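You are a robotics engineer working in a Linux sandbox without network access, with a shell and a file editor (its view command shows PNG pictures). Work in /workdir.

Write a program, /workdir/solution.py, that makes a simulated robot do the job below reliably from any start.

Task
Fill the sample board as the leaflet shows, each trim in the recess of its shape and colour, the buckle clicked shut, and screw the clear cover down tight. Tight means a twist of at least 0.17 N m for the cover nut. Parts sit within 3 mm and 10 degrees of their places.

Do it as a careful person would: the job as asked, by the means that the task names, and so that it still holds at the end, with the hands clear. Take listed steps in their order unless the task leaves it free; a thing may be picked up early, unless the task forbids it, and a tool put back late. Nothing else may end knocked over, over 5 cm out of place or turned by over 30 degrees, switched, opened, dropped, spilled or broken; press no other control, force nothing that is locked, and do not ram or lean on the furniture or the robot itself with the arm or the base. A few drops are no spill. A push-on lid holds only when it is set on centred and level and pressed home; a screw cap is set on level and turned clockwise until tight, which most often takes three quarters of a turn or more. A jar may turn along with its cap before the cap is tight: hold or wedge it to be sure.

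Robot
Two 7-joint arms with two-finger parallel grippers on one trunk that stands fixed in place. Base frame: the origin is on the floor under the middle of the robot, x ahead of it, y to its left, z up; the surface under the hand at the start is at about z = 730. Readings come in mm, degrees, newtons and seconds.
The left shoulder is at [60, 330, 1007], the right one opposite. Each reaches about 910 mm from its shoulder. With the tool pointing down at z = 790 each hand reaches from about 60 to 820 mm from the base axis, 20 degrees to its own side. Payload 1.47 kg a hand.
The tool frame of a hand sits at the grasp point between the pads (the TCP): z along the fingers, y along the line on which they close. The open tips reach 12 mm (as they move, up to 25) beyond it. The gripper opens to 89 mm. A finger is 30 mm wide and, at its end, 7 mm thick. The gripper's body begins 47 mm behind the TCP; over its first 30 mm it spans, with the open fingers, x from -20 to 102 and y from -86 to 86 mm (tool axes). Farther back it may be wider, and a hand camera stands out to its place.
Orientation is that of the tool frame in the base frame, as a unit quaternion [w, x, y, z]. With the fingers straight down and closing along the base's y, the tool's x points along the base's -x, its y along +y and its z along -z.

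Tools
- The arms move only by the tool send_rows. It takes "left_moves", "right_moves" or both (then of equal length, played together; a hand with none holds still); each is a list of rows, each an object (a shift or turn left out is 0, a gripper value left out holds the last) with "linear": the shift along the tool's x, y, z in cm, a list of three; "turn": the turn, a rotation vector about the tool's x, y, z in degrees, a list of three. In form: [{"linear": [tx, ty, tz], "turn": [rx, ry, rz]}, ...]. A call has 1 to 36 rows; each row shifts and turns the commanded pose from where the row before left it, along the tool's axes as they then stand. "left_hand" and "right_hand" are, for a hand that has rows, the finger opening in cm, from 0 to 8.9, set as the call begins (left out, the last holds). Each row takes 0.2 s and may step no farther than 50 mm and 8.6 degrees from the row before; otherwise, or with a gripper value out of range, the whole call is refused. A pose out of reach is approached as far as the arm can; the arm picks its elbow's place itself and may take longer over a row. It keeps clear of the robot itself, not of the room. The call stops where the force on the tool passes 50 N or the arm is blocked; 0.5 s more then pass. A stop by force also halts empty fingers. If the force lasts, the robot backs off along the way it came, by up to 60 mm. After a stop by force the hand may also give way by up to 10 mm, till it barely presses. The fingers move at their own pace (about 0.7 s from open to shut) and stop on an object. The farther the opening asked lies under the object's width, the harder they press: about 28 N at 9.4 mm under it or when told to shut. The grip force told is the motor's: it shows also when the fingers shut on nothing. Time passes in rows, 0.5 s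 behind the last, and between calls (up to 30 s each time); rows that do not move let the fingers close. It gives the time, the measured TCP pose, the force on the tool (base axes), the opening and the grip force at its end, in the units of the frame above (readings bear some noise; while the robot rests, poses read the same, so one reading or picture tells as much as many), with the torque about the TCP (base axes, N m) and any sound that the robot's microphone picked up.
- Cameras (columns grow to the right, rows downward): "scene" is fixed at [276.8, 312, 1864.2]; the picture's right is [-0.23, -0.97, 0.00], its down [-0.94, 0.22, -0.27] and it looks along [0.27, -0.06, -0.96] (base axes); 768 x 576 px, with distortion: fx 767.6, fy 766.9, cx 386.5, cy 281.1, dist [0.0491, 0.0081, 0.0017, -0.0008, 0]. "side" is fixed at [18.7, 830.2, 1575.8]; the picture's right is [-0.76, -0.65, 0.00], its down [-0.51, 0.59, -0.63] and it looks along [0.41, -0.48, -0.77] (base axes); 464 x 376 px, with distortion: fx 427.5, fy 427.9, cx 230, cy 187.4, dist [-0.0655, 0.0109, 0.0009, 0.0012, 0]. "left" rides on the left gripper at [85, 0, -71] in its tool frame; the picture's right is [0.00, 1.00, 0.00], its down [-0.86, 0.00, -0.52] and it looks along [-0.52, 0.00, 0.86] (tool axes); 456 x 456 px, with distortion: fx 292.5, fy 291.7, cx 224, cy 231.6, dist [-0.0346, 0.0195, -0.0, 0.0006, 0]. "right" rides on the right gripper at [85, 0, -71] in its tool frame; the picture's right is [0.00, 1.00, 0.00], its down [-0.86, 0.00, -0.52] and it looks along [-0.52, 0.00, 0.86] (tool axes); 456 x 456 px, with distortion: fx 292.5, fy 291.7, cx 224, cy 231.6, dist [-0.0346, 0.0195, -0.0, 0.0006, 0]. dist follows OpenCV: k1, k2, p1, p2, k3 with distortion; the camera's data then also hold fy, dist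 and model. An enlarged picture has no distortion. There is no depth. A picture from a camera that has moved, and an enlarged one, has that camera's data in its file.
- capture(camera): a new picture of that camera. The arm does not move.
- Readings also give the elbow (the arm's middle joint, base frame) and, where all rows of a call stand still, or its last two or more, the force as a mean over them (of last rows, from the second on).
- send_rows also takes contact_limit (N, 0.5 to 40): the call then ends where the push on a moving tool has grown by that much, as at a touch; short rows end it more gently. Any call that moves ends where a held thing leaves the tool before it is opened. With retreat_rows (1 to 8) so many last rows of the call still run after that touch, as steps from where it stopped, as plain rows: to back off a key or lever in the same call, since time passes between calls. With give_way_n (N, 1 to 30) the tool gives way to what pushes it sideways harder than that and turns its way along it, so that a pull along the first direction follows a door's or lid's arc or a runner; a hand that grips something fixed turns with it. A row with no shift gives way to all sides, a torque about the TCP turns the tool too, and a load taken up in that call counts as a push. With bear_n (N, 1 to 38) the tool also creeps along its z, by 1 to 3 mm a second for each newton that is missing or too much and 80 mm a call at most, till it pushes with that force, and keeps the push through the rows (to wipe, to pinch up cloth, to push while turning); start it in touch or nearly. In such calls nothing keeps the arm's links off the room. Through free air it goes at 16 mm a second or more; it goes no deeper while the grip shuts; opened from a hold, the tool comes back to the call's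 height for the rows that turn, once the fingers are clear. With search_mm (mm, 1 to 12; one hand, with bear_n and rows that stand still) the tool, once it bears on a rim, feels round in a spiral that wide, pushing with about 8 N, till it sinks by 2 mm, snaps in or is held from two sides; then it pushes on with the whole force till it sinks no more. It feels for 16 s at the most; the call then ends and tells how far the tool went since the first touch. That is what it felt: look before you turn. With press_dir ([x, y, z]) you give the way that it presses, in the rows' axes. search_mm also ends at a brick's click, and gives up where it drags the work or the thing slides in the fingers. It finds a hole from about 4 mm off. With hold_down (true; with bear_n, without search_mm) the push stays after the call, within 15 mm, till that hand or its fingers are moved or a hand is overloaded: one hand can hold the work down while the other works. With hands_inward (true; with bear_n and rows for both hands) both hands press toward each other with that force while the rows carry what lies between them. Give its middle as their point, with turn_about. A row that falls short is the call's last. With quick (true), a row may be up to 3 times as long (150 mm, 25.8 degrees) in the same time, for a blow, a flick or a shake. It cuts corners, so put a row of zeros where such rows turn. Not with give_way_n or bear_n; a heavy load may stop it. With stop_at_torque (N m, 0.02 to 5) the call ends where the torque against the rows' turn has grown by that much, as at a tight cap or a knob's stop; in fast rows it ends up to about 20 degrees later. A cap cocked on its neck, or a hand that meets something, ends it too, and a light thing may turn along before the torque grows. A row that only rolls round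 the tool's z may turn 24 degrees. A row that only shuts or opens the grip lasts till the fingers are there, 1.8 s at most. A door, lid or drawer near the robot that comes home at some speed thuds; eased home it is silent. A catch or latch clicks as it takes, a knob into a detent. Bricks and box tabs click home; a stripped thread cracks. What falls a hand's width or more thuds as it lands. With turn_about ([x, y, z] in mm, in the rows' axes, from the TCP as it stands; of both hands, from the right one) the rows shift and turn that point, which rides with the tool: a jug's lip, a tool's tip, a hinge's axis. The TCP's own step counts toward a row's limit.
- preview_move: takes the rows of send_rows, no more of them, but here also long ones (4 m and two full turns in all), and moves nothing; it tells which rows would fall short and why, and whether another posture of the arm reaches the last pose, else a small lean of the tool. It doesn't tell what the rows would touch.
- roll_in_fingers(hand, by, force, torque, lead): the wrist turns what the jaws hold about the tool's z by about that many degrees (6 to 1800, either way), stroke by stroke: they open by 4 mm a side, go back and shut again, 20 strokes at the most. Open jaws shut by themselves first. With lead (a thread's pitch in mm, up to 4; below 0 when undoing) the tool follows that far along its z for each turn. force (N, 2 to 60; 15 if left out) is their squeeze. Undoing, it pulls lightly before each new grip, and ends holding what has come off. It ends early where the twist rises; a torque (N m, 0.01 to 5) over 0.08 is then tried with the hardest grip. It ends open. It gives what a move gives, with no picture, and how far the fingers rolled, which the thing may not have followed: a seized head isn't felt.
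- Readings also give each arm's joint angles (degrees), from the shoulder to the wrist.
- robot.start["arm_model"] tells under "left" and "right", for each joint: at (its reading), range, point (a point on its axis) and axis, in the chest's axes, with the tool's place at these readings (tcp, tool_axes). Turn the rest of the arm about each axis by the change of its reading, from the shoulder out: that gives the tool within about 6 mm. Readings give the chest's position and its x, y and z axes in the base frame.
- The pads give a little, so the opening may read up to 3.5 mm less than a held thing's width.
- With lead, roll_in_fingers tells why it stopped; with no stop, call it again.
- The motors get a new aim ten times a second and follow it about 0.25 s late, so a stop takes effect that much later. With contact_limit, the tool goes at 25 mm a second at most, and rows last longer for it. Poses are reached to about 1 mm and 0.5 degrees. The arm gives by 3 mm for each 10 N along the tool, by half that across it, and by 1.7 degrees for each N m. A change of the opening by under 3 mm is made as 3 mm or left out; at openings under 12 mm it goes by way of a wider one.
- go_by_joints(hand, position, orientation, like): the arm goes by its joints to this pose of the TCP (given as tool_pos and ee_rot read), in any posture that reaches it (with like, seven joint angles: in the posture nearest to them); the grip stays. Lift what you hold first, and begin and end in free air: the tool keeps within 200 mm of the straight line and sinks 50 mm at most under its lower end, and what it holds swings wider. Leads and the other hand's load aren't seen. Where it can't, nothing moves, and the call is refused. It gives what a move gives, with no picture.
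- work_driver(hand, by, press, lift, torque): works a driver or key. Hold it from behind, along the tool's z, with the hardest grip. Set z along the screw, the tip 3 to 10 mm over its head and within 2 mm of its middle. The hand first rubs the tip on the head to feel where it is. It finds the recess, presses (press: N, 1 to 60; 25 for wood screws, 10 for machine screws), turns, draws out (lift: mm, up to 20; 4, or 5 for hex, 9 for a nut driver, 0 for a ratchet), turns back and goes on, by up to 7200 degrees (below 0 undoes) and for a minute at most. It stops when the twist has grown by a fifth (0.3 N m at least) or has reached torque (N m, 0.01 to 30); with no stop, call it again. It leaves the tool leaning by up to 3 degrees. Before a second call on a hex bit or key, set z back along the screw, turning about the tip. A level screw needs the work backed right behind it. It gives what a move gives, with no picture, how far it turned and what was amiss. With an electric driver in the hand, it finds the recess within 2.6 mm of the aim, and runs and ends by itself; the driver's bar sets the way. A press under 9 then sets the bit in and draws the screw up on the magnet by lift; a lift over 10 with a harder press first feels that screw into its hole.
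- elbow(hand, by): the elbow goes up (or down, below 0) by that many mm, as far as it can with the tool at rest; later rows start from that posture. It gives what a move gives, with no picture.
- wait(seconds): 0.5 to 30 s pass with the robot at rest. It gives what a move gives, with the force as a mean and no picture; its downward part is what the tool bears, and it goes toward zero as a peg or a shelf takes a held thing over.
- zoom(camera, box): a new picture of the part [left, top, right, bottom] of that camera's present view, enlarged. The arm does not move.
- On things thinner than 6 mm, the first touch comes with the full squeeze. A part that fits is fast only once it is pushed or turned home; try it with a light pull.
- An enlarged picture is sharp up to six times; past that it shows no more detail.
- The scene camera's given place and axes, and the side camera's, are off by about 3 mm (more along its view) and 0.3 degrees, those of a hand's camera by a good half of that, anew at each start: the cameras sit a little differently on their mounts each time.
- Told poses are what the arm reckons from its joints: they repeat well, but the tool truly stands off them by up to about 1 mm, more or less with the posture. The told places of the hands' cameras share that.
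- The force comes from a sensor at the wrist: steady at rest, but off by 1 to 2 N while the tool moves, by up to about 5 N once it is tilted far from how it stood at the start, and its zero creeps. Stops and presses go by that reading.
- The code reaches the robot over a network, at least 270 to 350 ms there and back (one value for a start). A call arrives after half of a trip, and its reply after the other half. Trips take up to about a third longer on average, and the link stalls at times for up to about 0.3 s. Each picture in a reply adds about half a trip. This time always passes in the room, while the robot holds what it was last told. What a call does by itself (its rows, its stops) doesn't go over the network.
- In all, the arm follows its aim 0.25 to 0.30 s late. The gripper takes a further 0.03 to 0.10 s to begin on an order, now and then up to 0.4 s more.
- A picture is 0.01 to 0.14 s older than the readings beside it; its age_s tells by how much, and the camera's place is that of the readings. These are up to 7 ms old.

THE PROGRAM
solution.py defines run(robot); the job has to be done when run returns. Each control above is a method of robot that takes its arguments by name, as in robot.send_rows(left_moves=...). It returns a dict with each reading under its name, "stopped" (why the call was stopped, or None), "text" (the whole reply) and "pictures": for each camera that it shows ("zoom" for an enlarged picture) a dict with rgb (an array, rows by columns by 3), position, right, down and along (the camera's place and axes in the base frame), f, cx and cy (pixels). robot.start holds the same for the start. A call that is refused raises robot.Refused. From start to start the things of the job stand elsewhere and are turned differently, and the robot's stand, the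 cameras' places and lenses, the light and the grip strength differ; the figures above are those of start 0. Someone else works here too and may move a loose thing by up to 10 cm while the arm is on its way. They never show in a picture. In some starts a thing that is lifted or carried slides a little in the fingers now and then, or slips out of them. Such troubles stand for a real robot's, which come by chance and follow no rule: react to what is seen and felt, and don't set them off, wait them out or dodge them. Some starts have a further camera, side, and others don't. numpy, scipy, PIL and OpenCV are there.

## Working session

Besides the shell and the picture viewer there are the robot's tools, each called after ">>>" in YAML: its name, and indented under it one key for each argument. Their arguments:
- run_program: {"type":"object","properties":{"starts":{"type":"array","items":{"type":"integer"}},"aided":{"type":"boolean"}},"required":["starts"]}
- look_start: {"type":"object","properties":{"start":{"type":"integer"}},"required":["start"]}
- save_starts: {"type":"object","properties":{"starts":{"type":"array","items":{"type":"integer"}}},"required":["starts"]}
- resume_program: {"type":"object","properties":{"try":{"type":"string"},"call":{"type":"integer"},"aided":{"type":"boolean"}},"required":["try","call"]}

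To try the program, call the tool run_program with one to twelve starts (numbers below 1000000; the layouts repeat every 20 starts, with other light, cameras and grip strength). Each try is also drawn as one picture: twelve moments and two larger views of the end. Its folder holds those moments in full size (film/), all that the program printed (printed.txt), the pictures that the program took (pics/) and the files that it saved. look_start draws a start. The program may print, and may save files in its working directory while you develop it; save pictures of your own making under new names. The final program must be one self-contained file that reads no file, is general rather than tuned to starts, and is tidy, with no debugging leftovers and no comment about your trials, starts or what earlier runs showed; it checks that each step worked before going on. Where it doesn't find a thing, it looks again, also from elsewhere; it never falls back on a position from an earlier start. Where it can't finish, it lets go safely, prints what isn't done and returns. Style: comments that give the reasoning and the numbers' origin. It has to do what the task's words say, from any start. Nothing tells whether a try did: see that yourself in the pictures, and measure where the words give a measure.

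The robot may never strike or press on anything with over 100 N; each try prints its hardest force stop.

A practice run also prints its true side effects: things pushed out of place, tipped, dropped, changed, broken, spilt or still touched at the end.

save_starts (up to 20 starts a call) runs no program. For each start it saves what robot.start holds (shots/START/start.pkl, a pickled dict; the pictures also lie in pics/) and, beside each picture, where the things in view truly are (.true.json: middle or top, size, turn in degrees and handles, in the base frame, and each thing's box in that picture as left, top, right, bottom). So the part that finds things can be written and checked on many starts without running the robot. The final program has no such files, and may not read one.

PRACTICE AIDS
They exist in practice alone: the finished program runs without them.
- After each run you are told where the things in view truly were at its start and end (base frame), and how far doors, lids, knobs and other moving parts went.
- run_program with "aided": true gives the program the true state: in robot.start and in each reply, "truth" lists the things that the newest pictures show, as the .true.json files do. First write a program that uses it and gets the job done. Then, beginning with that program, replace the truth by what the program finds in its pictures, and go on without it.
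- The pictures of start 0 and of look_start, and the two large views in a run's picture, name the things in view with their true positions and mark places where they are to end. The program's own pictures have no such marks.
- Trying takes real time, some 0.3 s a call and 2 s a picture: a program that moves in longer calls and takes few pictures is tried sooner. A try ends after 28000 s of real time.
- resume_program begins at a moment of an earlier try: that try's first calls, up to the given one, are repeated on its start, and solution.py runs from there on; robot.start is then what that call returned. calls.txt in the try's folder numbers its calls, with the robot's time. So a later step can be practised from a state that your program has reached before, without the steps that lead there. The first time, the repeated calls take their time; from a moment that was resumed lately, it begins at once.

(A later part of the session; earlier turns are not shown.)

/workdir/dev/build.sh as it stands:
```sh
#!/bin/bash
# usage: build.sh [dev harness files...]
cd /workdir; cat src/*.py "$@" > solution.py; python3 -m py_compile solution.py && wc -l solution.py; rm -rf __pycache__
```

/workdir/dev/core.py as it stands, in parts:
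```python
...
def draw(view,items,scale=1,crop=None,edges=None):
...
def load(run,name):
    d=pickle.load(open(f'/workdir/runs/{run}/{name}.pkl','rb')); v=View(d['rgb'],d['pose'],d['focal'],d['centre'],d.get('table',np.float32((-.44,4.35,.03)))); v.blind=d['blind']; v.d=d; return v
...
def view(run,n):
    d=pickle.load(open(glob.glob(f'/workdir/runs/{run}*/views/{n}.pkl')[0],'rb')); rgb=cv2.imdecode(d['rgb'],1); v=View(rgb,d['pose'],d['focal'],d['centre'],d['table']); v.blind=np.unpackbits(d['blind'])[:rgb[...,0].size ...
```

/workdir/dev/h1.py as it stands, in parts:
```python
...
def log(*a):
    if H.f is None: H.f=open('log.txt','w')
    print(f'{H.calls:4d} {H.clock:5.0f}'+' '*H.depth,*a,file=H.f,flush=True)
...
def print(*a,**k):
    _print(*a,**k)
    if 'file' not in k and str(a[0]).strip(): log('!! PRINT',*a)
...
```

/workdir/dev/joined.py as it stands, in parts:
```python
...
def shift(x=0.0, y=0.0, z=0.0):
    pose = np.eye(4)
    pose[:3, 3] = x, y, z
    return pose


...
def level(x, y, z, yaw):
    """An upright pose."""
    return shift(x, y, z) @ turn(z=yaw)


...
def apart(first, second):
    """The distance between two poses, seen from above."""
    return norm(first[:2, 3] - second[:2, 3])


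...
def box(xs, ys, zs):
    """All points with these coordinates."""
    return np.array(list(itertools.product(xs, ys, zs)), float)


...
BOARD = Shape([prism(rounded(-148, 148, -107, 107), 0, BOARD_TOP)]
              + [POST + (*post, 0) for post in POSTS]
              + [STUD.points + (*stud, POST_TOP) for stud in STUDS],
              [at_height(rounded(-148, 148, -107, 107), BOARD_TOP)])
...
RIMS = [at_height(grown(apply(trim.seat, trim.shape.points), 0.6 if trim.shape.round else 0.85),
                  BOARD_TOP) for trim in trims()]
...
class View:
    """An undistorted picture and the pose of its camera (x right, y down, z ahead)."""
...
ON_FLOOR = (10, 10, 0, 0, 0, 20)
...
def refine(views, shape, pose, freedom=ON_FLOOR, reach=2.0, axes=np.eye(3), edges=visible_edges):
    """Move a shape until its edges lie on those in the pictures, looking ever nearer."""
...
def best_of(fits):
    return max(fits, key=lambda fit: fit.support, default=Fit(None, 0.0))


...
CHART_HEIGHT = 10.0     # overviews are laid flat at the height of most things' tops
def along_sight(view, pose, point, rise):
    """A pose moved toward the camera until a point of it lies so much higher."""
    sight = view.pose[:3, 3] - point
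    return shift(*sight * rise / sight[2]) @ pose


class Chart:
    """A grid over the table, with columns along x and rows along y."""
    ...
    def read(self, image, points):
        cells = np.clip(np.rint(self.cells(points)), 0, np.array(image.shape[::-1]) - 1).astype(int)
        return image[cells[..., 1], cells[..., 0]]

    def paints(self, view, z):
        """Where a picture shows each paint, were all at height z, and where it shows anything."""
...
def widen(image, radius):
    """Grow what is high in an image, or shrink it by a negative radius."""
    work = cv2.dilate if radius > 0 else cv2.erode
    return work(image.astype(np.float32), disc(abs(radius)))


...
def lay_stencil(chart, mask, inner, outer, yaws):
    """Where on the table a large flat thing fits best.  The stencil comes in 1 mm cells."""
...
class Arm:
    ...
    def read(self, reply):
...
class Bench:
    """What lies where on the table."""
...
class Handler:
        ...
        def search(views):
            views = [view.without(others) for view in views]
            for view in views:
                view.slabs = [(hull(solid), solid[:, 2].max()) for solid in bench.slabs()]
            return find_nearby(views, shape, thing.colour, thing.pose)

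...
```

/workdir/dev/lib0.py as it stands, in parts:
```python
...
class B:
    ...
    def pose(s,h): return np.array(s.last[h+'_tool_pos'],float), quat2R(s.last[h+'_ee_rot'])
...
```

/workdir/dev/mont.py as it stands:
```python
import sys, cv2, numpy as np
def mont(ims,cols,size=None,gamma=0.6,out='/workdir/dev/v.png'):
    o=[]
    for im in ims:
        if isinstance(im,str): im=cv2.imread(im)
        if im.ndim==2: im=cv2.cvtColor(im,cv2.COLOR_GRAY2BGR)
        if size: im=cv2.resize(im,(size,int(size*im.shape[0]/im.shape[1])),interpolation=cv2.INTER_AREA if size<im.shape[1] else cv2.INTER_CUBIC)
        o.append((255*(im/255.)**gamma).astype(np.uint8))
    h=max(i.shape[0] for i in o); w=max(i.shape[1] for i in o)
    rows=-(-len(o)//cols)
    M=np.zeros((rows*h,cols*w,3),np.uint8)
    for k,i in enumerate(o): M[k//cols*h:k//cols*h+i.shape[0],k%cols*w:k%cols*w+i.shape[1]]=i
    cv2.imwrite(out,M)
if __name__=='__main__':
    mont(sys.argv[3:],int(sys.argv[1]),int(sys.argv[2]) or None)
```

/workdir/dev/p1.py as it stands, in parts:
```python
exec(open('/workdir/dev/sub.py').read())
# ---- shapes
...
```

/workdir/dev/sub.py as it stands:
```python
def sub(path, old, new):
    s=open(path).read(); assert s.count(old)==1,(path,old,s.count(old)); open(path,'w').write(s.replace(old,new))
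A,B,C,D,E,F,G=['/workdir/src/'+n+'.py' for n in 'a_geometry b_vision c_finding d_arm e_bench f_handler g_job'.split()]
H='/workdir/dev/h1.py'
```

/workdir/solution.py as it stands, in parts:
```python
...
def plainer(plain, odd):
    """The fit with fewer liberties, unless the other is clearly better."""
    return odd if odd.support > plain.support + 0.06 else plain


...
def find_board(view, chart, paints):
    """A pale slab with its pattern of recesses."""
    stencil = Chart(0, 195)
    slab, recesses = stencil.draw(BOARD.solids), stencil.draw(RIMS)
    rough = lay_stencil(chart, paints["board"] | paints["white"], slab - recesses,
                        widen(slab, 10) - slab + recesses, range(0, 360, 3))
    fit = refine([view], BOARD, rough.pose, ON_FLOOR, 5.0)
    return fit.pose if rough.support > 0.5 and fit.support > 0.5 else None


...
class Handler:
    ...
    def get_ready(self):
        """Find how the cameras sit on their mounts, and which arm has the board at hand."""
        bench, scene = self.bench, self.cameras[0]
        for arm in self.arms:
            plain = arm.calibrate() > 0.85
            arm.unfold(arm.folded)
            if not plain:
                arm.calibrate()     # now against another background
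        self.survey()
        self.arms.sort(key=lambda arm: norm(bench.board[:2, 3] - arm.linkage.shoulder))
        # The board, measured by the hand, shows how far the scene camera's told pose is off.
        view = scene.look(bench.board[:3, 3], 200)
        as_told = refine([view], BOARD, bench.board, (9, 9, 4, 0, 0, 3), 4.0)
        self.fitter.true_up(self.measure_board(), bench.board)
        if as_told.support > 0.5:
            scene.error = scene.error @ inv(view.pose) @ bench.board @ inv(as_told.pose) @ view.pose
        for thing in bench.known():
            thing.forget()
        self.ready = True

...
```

View /workdir/dev/v.png

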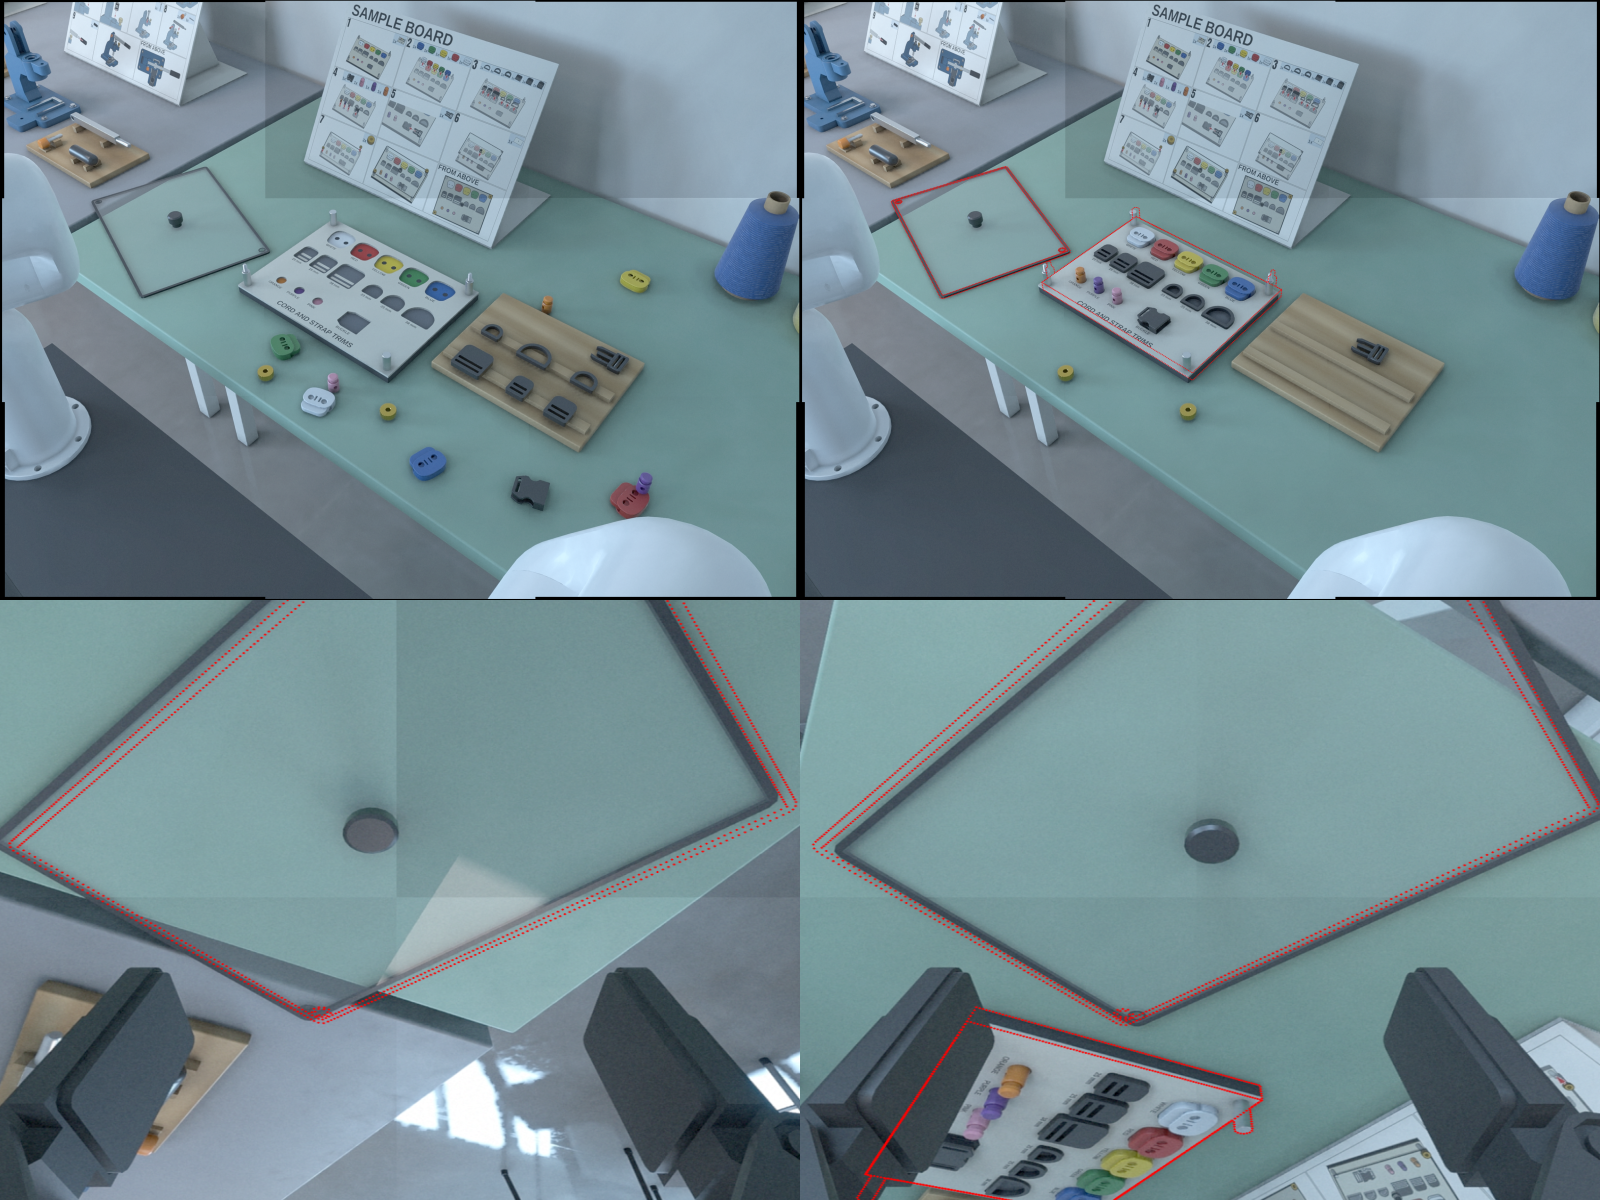

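```bash
cd /workdir && cat > dev/n2.py <<'E'
from core import *
import re,os
from multiprocessing import Pool
def P(l):
    m=re.search(r'\[\s*([-\d.]+)\s+([-\d.]+)\s+([-\d.]+)\s*\] yaw ([-\d.]+)',l)
    return None if not m else level(*map(float,m.groups()))
def one(d):
    run=os.path.basename(d); L=open(d+'/log.txt').read().splitlines()
    try:
        i=next(k for k,l in enumerate(L) if ' board [' in l)
    except StopIteration: return run+' none'
    meas=P(L[i]); first=[P(l) for l in L[:i] if ' survey ' in l][-1]; second=next(P(l) for l in L[i:] if ' survey ' in l)
    for n in range(3,12):
        v=view(run+'/../'+run,n) if False else None
        dd=pickle.load(open(f'{d}/views/{n}.pkl','rb'))
        if dd['tool'] is None: break
    rgb=cv2.imdecode(dd['rgb'],1); v=View(rgb,dd['pose'],dd['focal'],dd['centre'],dd['table'])
    # mimic the smaller picture
    old=refine([v], BOARD, first, (9, 9, 4, 0, 0, 3), 4.0)
    t=time.time()
    new=best_of(refine([v], BOARD, shift(*off) @ meas, (9, 9, 4, 0, 0, 3), 4.0) for off in box((-7, 0, 7), (-7, 0, 7), (0,)))
    return f"{run} resid {'None' if second is None else (second-meas)[:2,3]} old {(old.pose-meas)[:3,3]} {old.support:.2f} new {(new.pose-meas)[:3,3]} {new.support:.2f} {time.time()-t:.1f}s"
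D=[d for r in ('032','033','038','044') for d in sorted(glob.glob(f'/workdir/runs/{r}_start*')) if os.path.exists(d+'/views')]
with Pool(4) as p:
    for s in p.map(one,D): print(s)
E
cd dev && python3 n2.py
```

```text
032_start80 resid [ 0.77 -0.12] old [-1.34 -7.23 -0.06] 0.85 new [-1.4  -7.23  0.06] 0.85 0.6s
032_start81 resid [0.6  0.08] old [-0.08 -0.46 -5.52] 0.83 new [-0.09 -0.46 -5.49] 0.83 0.7s
032_start82 resid [0.45 0.5 ] old [-0.15 -0.67 -1.65] 0.74 new [-0.17 -0.68 -1.6 ] 0.74 0.7s
032_start83 resid [0.58 0.12] old [ 4.39  1.48 -0.53] 0.82 new [ 4.37  1.47 -0.48] 0.82 0.6s
032_start84 resid [ 0.24 -0.03] old [9.66 5.24 3.56] 0.77 new [9.63 5.25 3.65] 0.78 0.6s
032_start85 resid [0.08 0.08] old [-3.63  0.14 -0.85] 0.78 new [-3.63  0.14 -0.85] 0.78 0.6s
032_start86 resid [0.18 0.01] old [-5.12  0.19 -6.76] 0.93 new [-5.13  0.18 -6.75] 0.93 0.6s
032_start87 resid [0.07 0.07] old [ 1.74 -5.47 -6.12] 0.90 new [ 1.74 -5.47 -6.12] 0.90 0.6s
032_start88 resid [0.08 0.36] old [0.44 4.04 3.48] 0.88 new [0.44 4.03 3.51] 0.88 0.6s
032_start89 resid [0.22 0.18] old [3.33 6.21 5.11] 0.74 new [3.22 6.12 5.38] 0.75 0.6s
032_start90 resid [0.16 0.  ] old [-0.83 -2.76 -2.93] 0.87 new [-0.85 -2.76 -2.9 ] 0.87 0.6s
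032_start91 resid [0.07 0.  ] old [-3.95 -0.33 -2.02] 1.00 new [-3.95 -0.33 -2.  ] 1.00 0.6s
033_start100 resid [0.74 0.63] old [ 3.4  -4.98 -0.47] 0.83 new [ 3.39 -4.99 -0.45] 0.83 0.7s
033_start101 resid [0.14 0.14] old [-3.87  2.47 -1.55] 0.99 new [-3.87  2.47 -1.54] 0.99 0.7s
033_start102 resid [0.24 0.05] old [ 1.87 -3.48 -2.03] 0.86 new [ 1.86 -3.48 -2.01] 0.86 0.6s
033_start80 resid [ 0.76 -0.12] old [-1.27 -7.16 -0.05] 0.85 new [-1.31 -7.16  0.03] 0.85 0.6s
033_start92 resid [0.   0.09] old [ 4.78 -3.22  0.36] 0.98 new [ 4.78 -3.23  0.37] 0.98 0.6s
033_start93 resid [0.26 0.34] old [-0.45 -4.67  3.48] 0.87 new [-0.46 -4.68  3.51] 0.87 0.6s
033_start94 resid [0.25 0.03] old [ 3.64 -0.98  3.49] 0.92 new [ 3.63 -0.98  3.52] 0.92 0.6s
033_start95 resid [0.5  0.11] old [ 4.1  -0.52 -4.53] 0.85 new [ 4.09 -0.52 -4.49] 0.85 0.6s
033_start96 resid [0.45 0.  ] old [ 2.16 -2.85  0.73] 0.84 new [ 2.15 -2.85  0.76] 0.84 0.6s
033_start97 resid [0.16 4.85] old [-2.19  1.19  7.85] 0.56 new [-2.71  5.21  9.06] 0.79 0.6s
033_start98 resid [-0.04  0.02] old [-2.53  3.02 -0.11] 0.84 new [-2.52  3.02 -0.13] 0.84 0.6s
033_start99 resid [ 0.64 -0.11] old [-1.44  3.66 -2.37] 0.85 new [-1.47  3.67 -2.29] 0.85 0.6s
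038_start115 resid None old [ 0.1  -1.73 -4.99] 0.27 new [ 0.03 -1.79 -4.91] 0.27 0.6s
038_start116 resid [0.07 0.01] old [-1.32 -2.42  5.14] 0.92 new [-1.33 -2.42  5.15] 0.92 0.7s
038_start117 resid [0.24 0.11] old [8.6  1.93 6.39] 0.75 new [8.58 1.92 6.45] 0.75 0.7s
038_start118 resid [0.41 0.28] old [-3.99  0.23  8.32] 0.87 new [-4.06  0.17  8.52] 0.88 0.6s
038_start119 resid [ 0.29 -0.07] old [-5.12  2.46 -0.91] 0.93 new [-5.13  2.46 -0.89] 0.93 0.6s
038_start120 resid [0.27 0.05] old [-0.73 -5.11  3.35] 0.85 new [-0.74 -5.11  3.38] 0.85 0.7s
038_start121 resid [ 0.27 -0.01] old [ 1.64 -2.   -1.87] 0.86 new [ 1.63 -2.   -1.86] 0.86 0.7s
038_start122 resid [0.08 0.5 ] old [ 10.16 -10.05  -5.12] 0.90 new [ 10.16 -10.06  -5.09] 0.90 0.6s
038_start123 resid [-0.02  0.06] old [ 8.6  14.97  3.28] 1.00 new [ 8.56 12.5   2.36] 0.71 0.5s
038_start124 resid [0.16 0.06] old [-5.22 -6.17  1.18] 0.89 new [-5.22 -6.17  1.18] 0.89 0.6s
038_start125 resid [0.41 0.  ] old [-5.99 -5.09 -2.02] 0.93 new [-5.99 -5.09 -1.99] 0.93 0.7s
038_start126 resid [ 0.16 -0.03] old [-5.35 -5.52  3.1 ] 0.94 new [-5.36 -5.52  3.14] 0.94 0.7s
044_start100 resid [0.87 0.73] old [ 3.42 -5.07 -0.64] 0.83 new [ 3.4  -5.08 -0.61] 0.83 0.6s
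044_start1051 resid [ 0.44 -0.1 ] old [ 0.12 -0.91 -1.34] 0.84 new [ 0.11 -0.91 -1.31] 0.84 0.6s
044_start115 resid [-6.46  0.73] old [ 8.47 -0.63 -6.53] 0.54 new [ 0.81 -1.03 -6.04] 0.83 0.6s
044_start127 resid [0.53 0.  ] old [-2.84 -6.97 -2.23] 0.84 new [-2.86 -6.97 -2.19] 0.84 0.6s
044_start128 resid [-0.05 -0.02] old [ -8.92 -10.44   1.3 ] 1.00 new [ -8.92 -10.44   1.31] 1.00 0.7s
044_start129 resid [0.26 0.26] old [ 0.64 -0.85  0.41] 0.85 new [ 0.62 -0.87  0.49] 0.85 0.6s
044_start130 resid [0.3  0.01] old [-10.24  -0.16  -3.22] 0.92 new [-10.24  -0.16  -3.21] 0.92 0.7s
044_start131 resid [ 0.11 -0.03] old [-4.93 -0.97  0.81] 0.85 new [-4.94 -0.97  0.82] 0.85 0.7s
044_start132 resid [-0.08  0.13] old [-1.84 -4.42  0.34] 0.98 new [-1.84 -4.43  0.35] 0.98 0.4s
044_start133 resid [0.2  0.04] old [-5.11 -0.54 -1.29] 0.94 new [-5.11 -0.54 -1.28] 0.94 0.7s
044_start134 resid [0.44 0.08] old [-5.96 -2.17  3.53] 0.86 new [-5.99 -2.18  3.61] 0.86 0.6s
044_start45 resid [0.71 1.46] old [ 6.3   1.22 -5.4 ] 0.78 new [ 6.3   1.22 -5.4 ] 0.78 0.4s
```

```bash
cd /workdir && sed -i 's/shift(\*off) @ meas, (9, 9, 4, 0, 0, 3), 4.0) for off in box((-7, 0, 7), (-7, 0, 7), (0,)))/shift(*off) @ first, (9, 9, 4, 0, 0, 3), 4.0) for off in box((0,-6, 6), (0,-6, 6), (0,)))/' dev/n2.py && cd dev && python3 n2.py | awk '{print}' | python3 -c "
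import sys,re
for l in sys.stdin:
    m=re.search(r'old \[.*?\] ([\d.]+) new \[.*?\] ([\d.]+)',l)
    if abs(float(m[1])-float(m[2]))>0.015: print(l,end='')
"
```

```text
033_start97 resid [0.16 4.85] old [-2.19  1.19  7.85] 0.56 new [-2.62  5.27  8.87] 0.78 0.6s
044_start115 resid [-6.46  0.73] old [ 8.47 -0.63 -6.53] 0.54 new [ 0.83 -1.01 -6.06] 0.83 0.7s
```

```bash
cd /workdir && cat > dev/n3.py <<'E'
from core import *
import re,os
from multiprocessing import Pool
def one(d):
    run=os.path.basename(d); out=[]
    k=0
    for f in sorted(glob.glob(d+'/views/*.pkl'),key=lambda f:int(os.path.basename(f)[:-4])):
        if os.path.getsize(f)<1.2e6: continue
        dd=pickle.load(open(f,'rb'))
        if dd['tool'] is not None: continue
        k+=1
        if k>4: break
        rgb=cv2.imdecode(dd['rgb'],1); v=View(rgb,dd['pose'],dd['focal'],dd['centre'],dd['table'])
        b=Bench(); paints,_=b.chart.paints(v,CHART_HEIGHT)
        stencil = Chart(0, 195)
        slab, recesses = stencil.draw(BOARD.solids), stencil.draw(RIMS)
        rough = lay_stencil(b.chart, paints["board"] | paints["white"], slab - recesses, widen(slab, 10) - slab + recesses, range(0, 360, 3))
        o=refine([v], BOARD, rough.pose, ON_FLOOR, 5.0)
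        n=refine([v], BOARD, rough.pose, (10,10,4,0,0,20), 5.0)
        p=along_sight(v,n.pose,n.pose[:3,3],-n.pose[2,3])
        if abs(o.support-n.support)>.1 or apart(p,o.pose)>1.5 or o.support<.62:
            out.append(f"{run} {os.path.basename(f)} k{k} rough {rough.support:.2f} old {o.support:.2f} new {n.support:.2f} z {n.pose[2,3]:.1f} d {(p-o.pose)[:2,3]}")
    return out
D=[d for r in ('032','033','038','044') for d in sorted(glob.glob(f'/workdir/runs/{r}_start*')) if os.path.exists(d+'/views')]
with Pool(4) as p:
    for s in p.map(one,D):
        for l in s: print(l)
E
cd dev && python3 n3.py
```

```text
032_start81 5.pkl k1 rough 0.80 old 0.63 new 0.83 z -4.2 d [ 0.27 -0.53]
032_start84 5.pkl k1 rough 0.79 old 0.61 new 0.77 z 4.4 d [-0.48 -0.24]
032_start86 5.pkl k1 rough 0.80 old 0.52 new 0.93 z -5.8 d [0.41 0.86]
032_start87 5.pkl k1 rough 0.80 old 0.71 new 0.90 z -5.6 d [-0.08 -1.14]
032_start88 5.pkl k1 rough 0.79 old 0.72 new 0.88 z 4.5 d [ 0.23 -0.7 ]
032_start89 5.pkl k1 rough 0.77 old 0.63 new 0.74 z 5.8 d [-0.27 -0.72]
032_start91 179.pkl k4 rough 0.79 old 0.76 new 0.78 z 1.4 d [-0.02 -2.75]
033_start93 5.pkl k1 rough 0.77 old 0.63 new 0.87 z 4.6 d [-0.46 -0.52]
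033_start94 5.pkl k1 rough 0.80 old 0.54 new 0.92 z 4.6 d [-0.5  -0.45]
033_start97 5.pkl k1 rough 0.75 old 0.41 new 0.78 z 9.2 d [-1.   -0.14]
038_start115 5.pkl k1 rough 0.34 old 0.08 new 0.08 z 0.1 d [ 0.07 -0.01]
038_start115 6.pkl k2 rough 0.60 old 0.62 new 0.62 z 2.3 d [-0.25 -0.07]
038_start115 9.pkl k3 rough 0.34 old 0.08 new 0.07 z -0.5 d [-0.13  0.11]
038_start115 10.pkl k4 rough 0.60 old 0.61 new 0.62 z 2.3 d [-0.25 -0.08]
038_start116 5.pkl k1 rough 0.77 old 0.51 new 0.92 z 5.5 d [-0.47 -0.69]
038_start117 5.pkl k1 rough 0.78 old 0.59 new 0.74 z 7.1 d [-0.52 -0.58]
038_start118 5.pkl k1 rough 0.75 old 0.62 new 0.87 z 9.6 d [-1.11  1.19]
038_start120 5.pkl k1 rough 0.77 old 0.61 new 0.85 z 4.0 d [-0.18  0.49]
038_start122 5.pkl k1 rough 0.78 old 0.76 new 0.90 z -4.0 d [0.03 0.56]
038_start123 5.pkl k1 rough 0.80 old 0.79 new 1.00 z 4.1 d [-0.06  0.39]
038_start126 5.pkl k1 rough 0.79 old 0.74 new 0.94 z 4.4 d [-0.23 -0.37]
044_start115 5.pkl k1 rough 0.75 old 0.47 new 0.83 z -5.0 d [ 0.37 -0.9 ]
044_start115 6.pkl k2 rough 0.60 old 0.62 new 0.63 z 2.3 d [-0.24 -0.07]
044_start115 9.pkl k3 rough 0.73 old 0.79 new 0.60 z -21.6 d [4.06 4.39]
044_start115 128.pkl k4 rough 0.75 old 0.79 new 0.59 z -21.6 d [4.08 4.39]
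044_start134 5.pkl k1 rough 0.78 old 0.67 new 0.86 z 4.7 d [-0.14 -0.31]
044_start45 5.pkl k1 rough 0.76 old 0.58 new 0.78 z -4.3 d [ 0.57 -0.95]
```

```bash
cd /workdir && cp -r src dev/src_044 && python3 - <<'E'
exec(open('dev/sub.py').read())
sub(C,'''    fit = refine([view], BOARD, rough.pose, ON_FLOOR, 5.0)
    return fit.pose if rough.support > 0.5 and fit.support > 0.5 else None
''','''    # A fixed camera's told place is off along its view, so the slab may seem to float or sink.
    fit = plainer(*(refine([view], BOARD, rough.pose, (10, 10, z, 0, 0, 20), 5.0) for z in (0, 4)))
    pose = along_sight(view, fit.pose, fit.pose[:3, 3], -fit.pose[2, 3])
    return pose if rough.support > 0.5 and fit.support > 0.5 else None
''')
sub(F,'''        as_told = refine([view], BOARD, bench.board, (9, 9, 4, 0, 0, 3), 4.0)
''','''        guesses = (shift(*aside) @ bench.board for aside in box((0, -6, 6), (0, -6, 6), (0,)))
        as_told = best_of(refine([view], BOARD, pose, (9, 9, 4, 0, 0, 3), 4.0) for pose in guesses)
''')
E
dev/build.sh; awk 'length>100' solution.py; python3 -m pyflakes solution.py 2>&1 | head; grep -nE "start [0-9]|trial|earlier run|TODO|debug" solution.py
```

```text
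2440 solution.py
python3.13: No module named pyflakes
```

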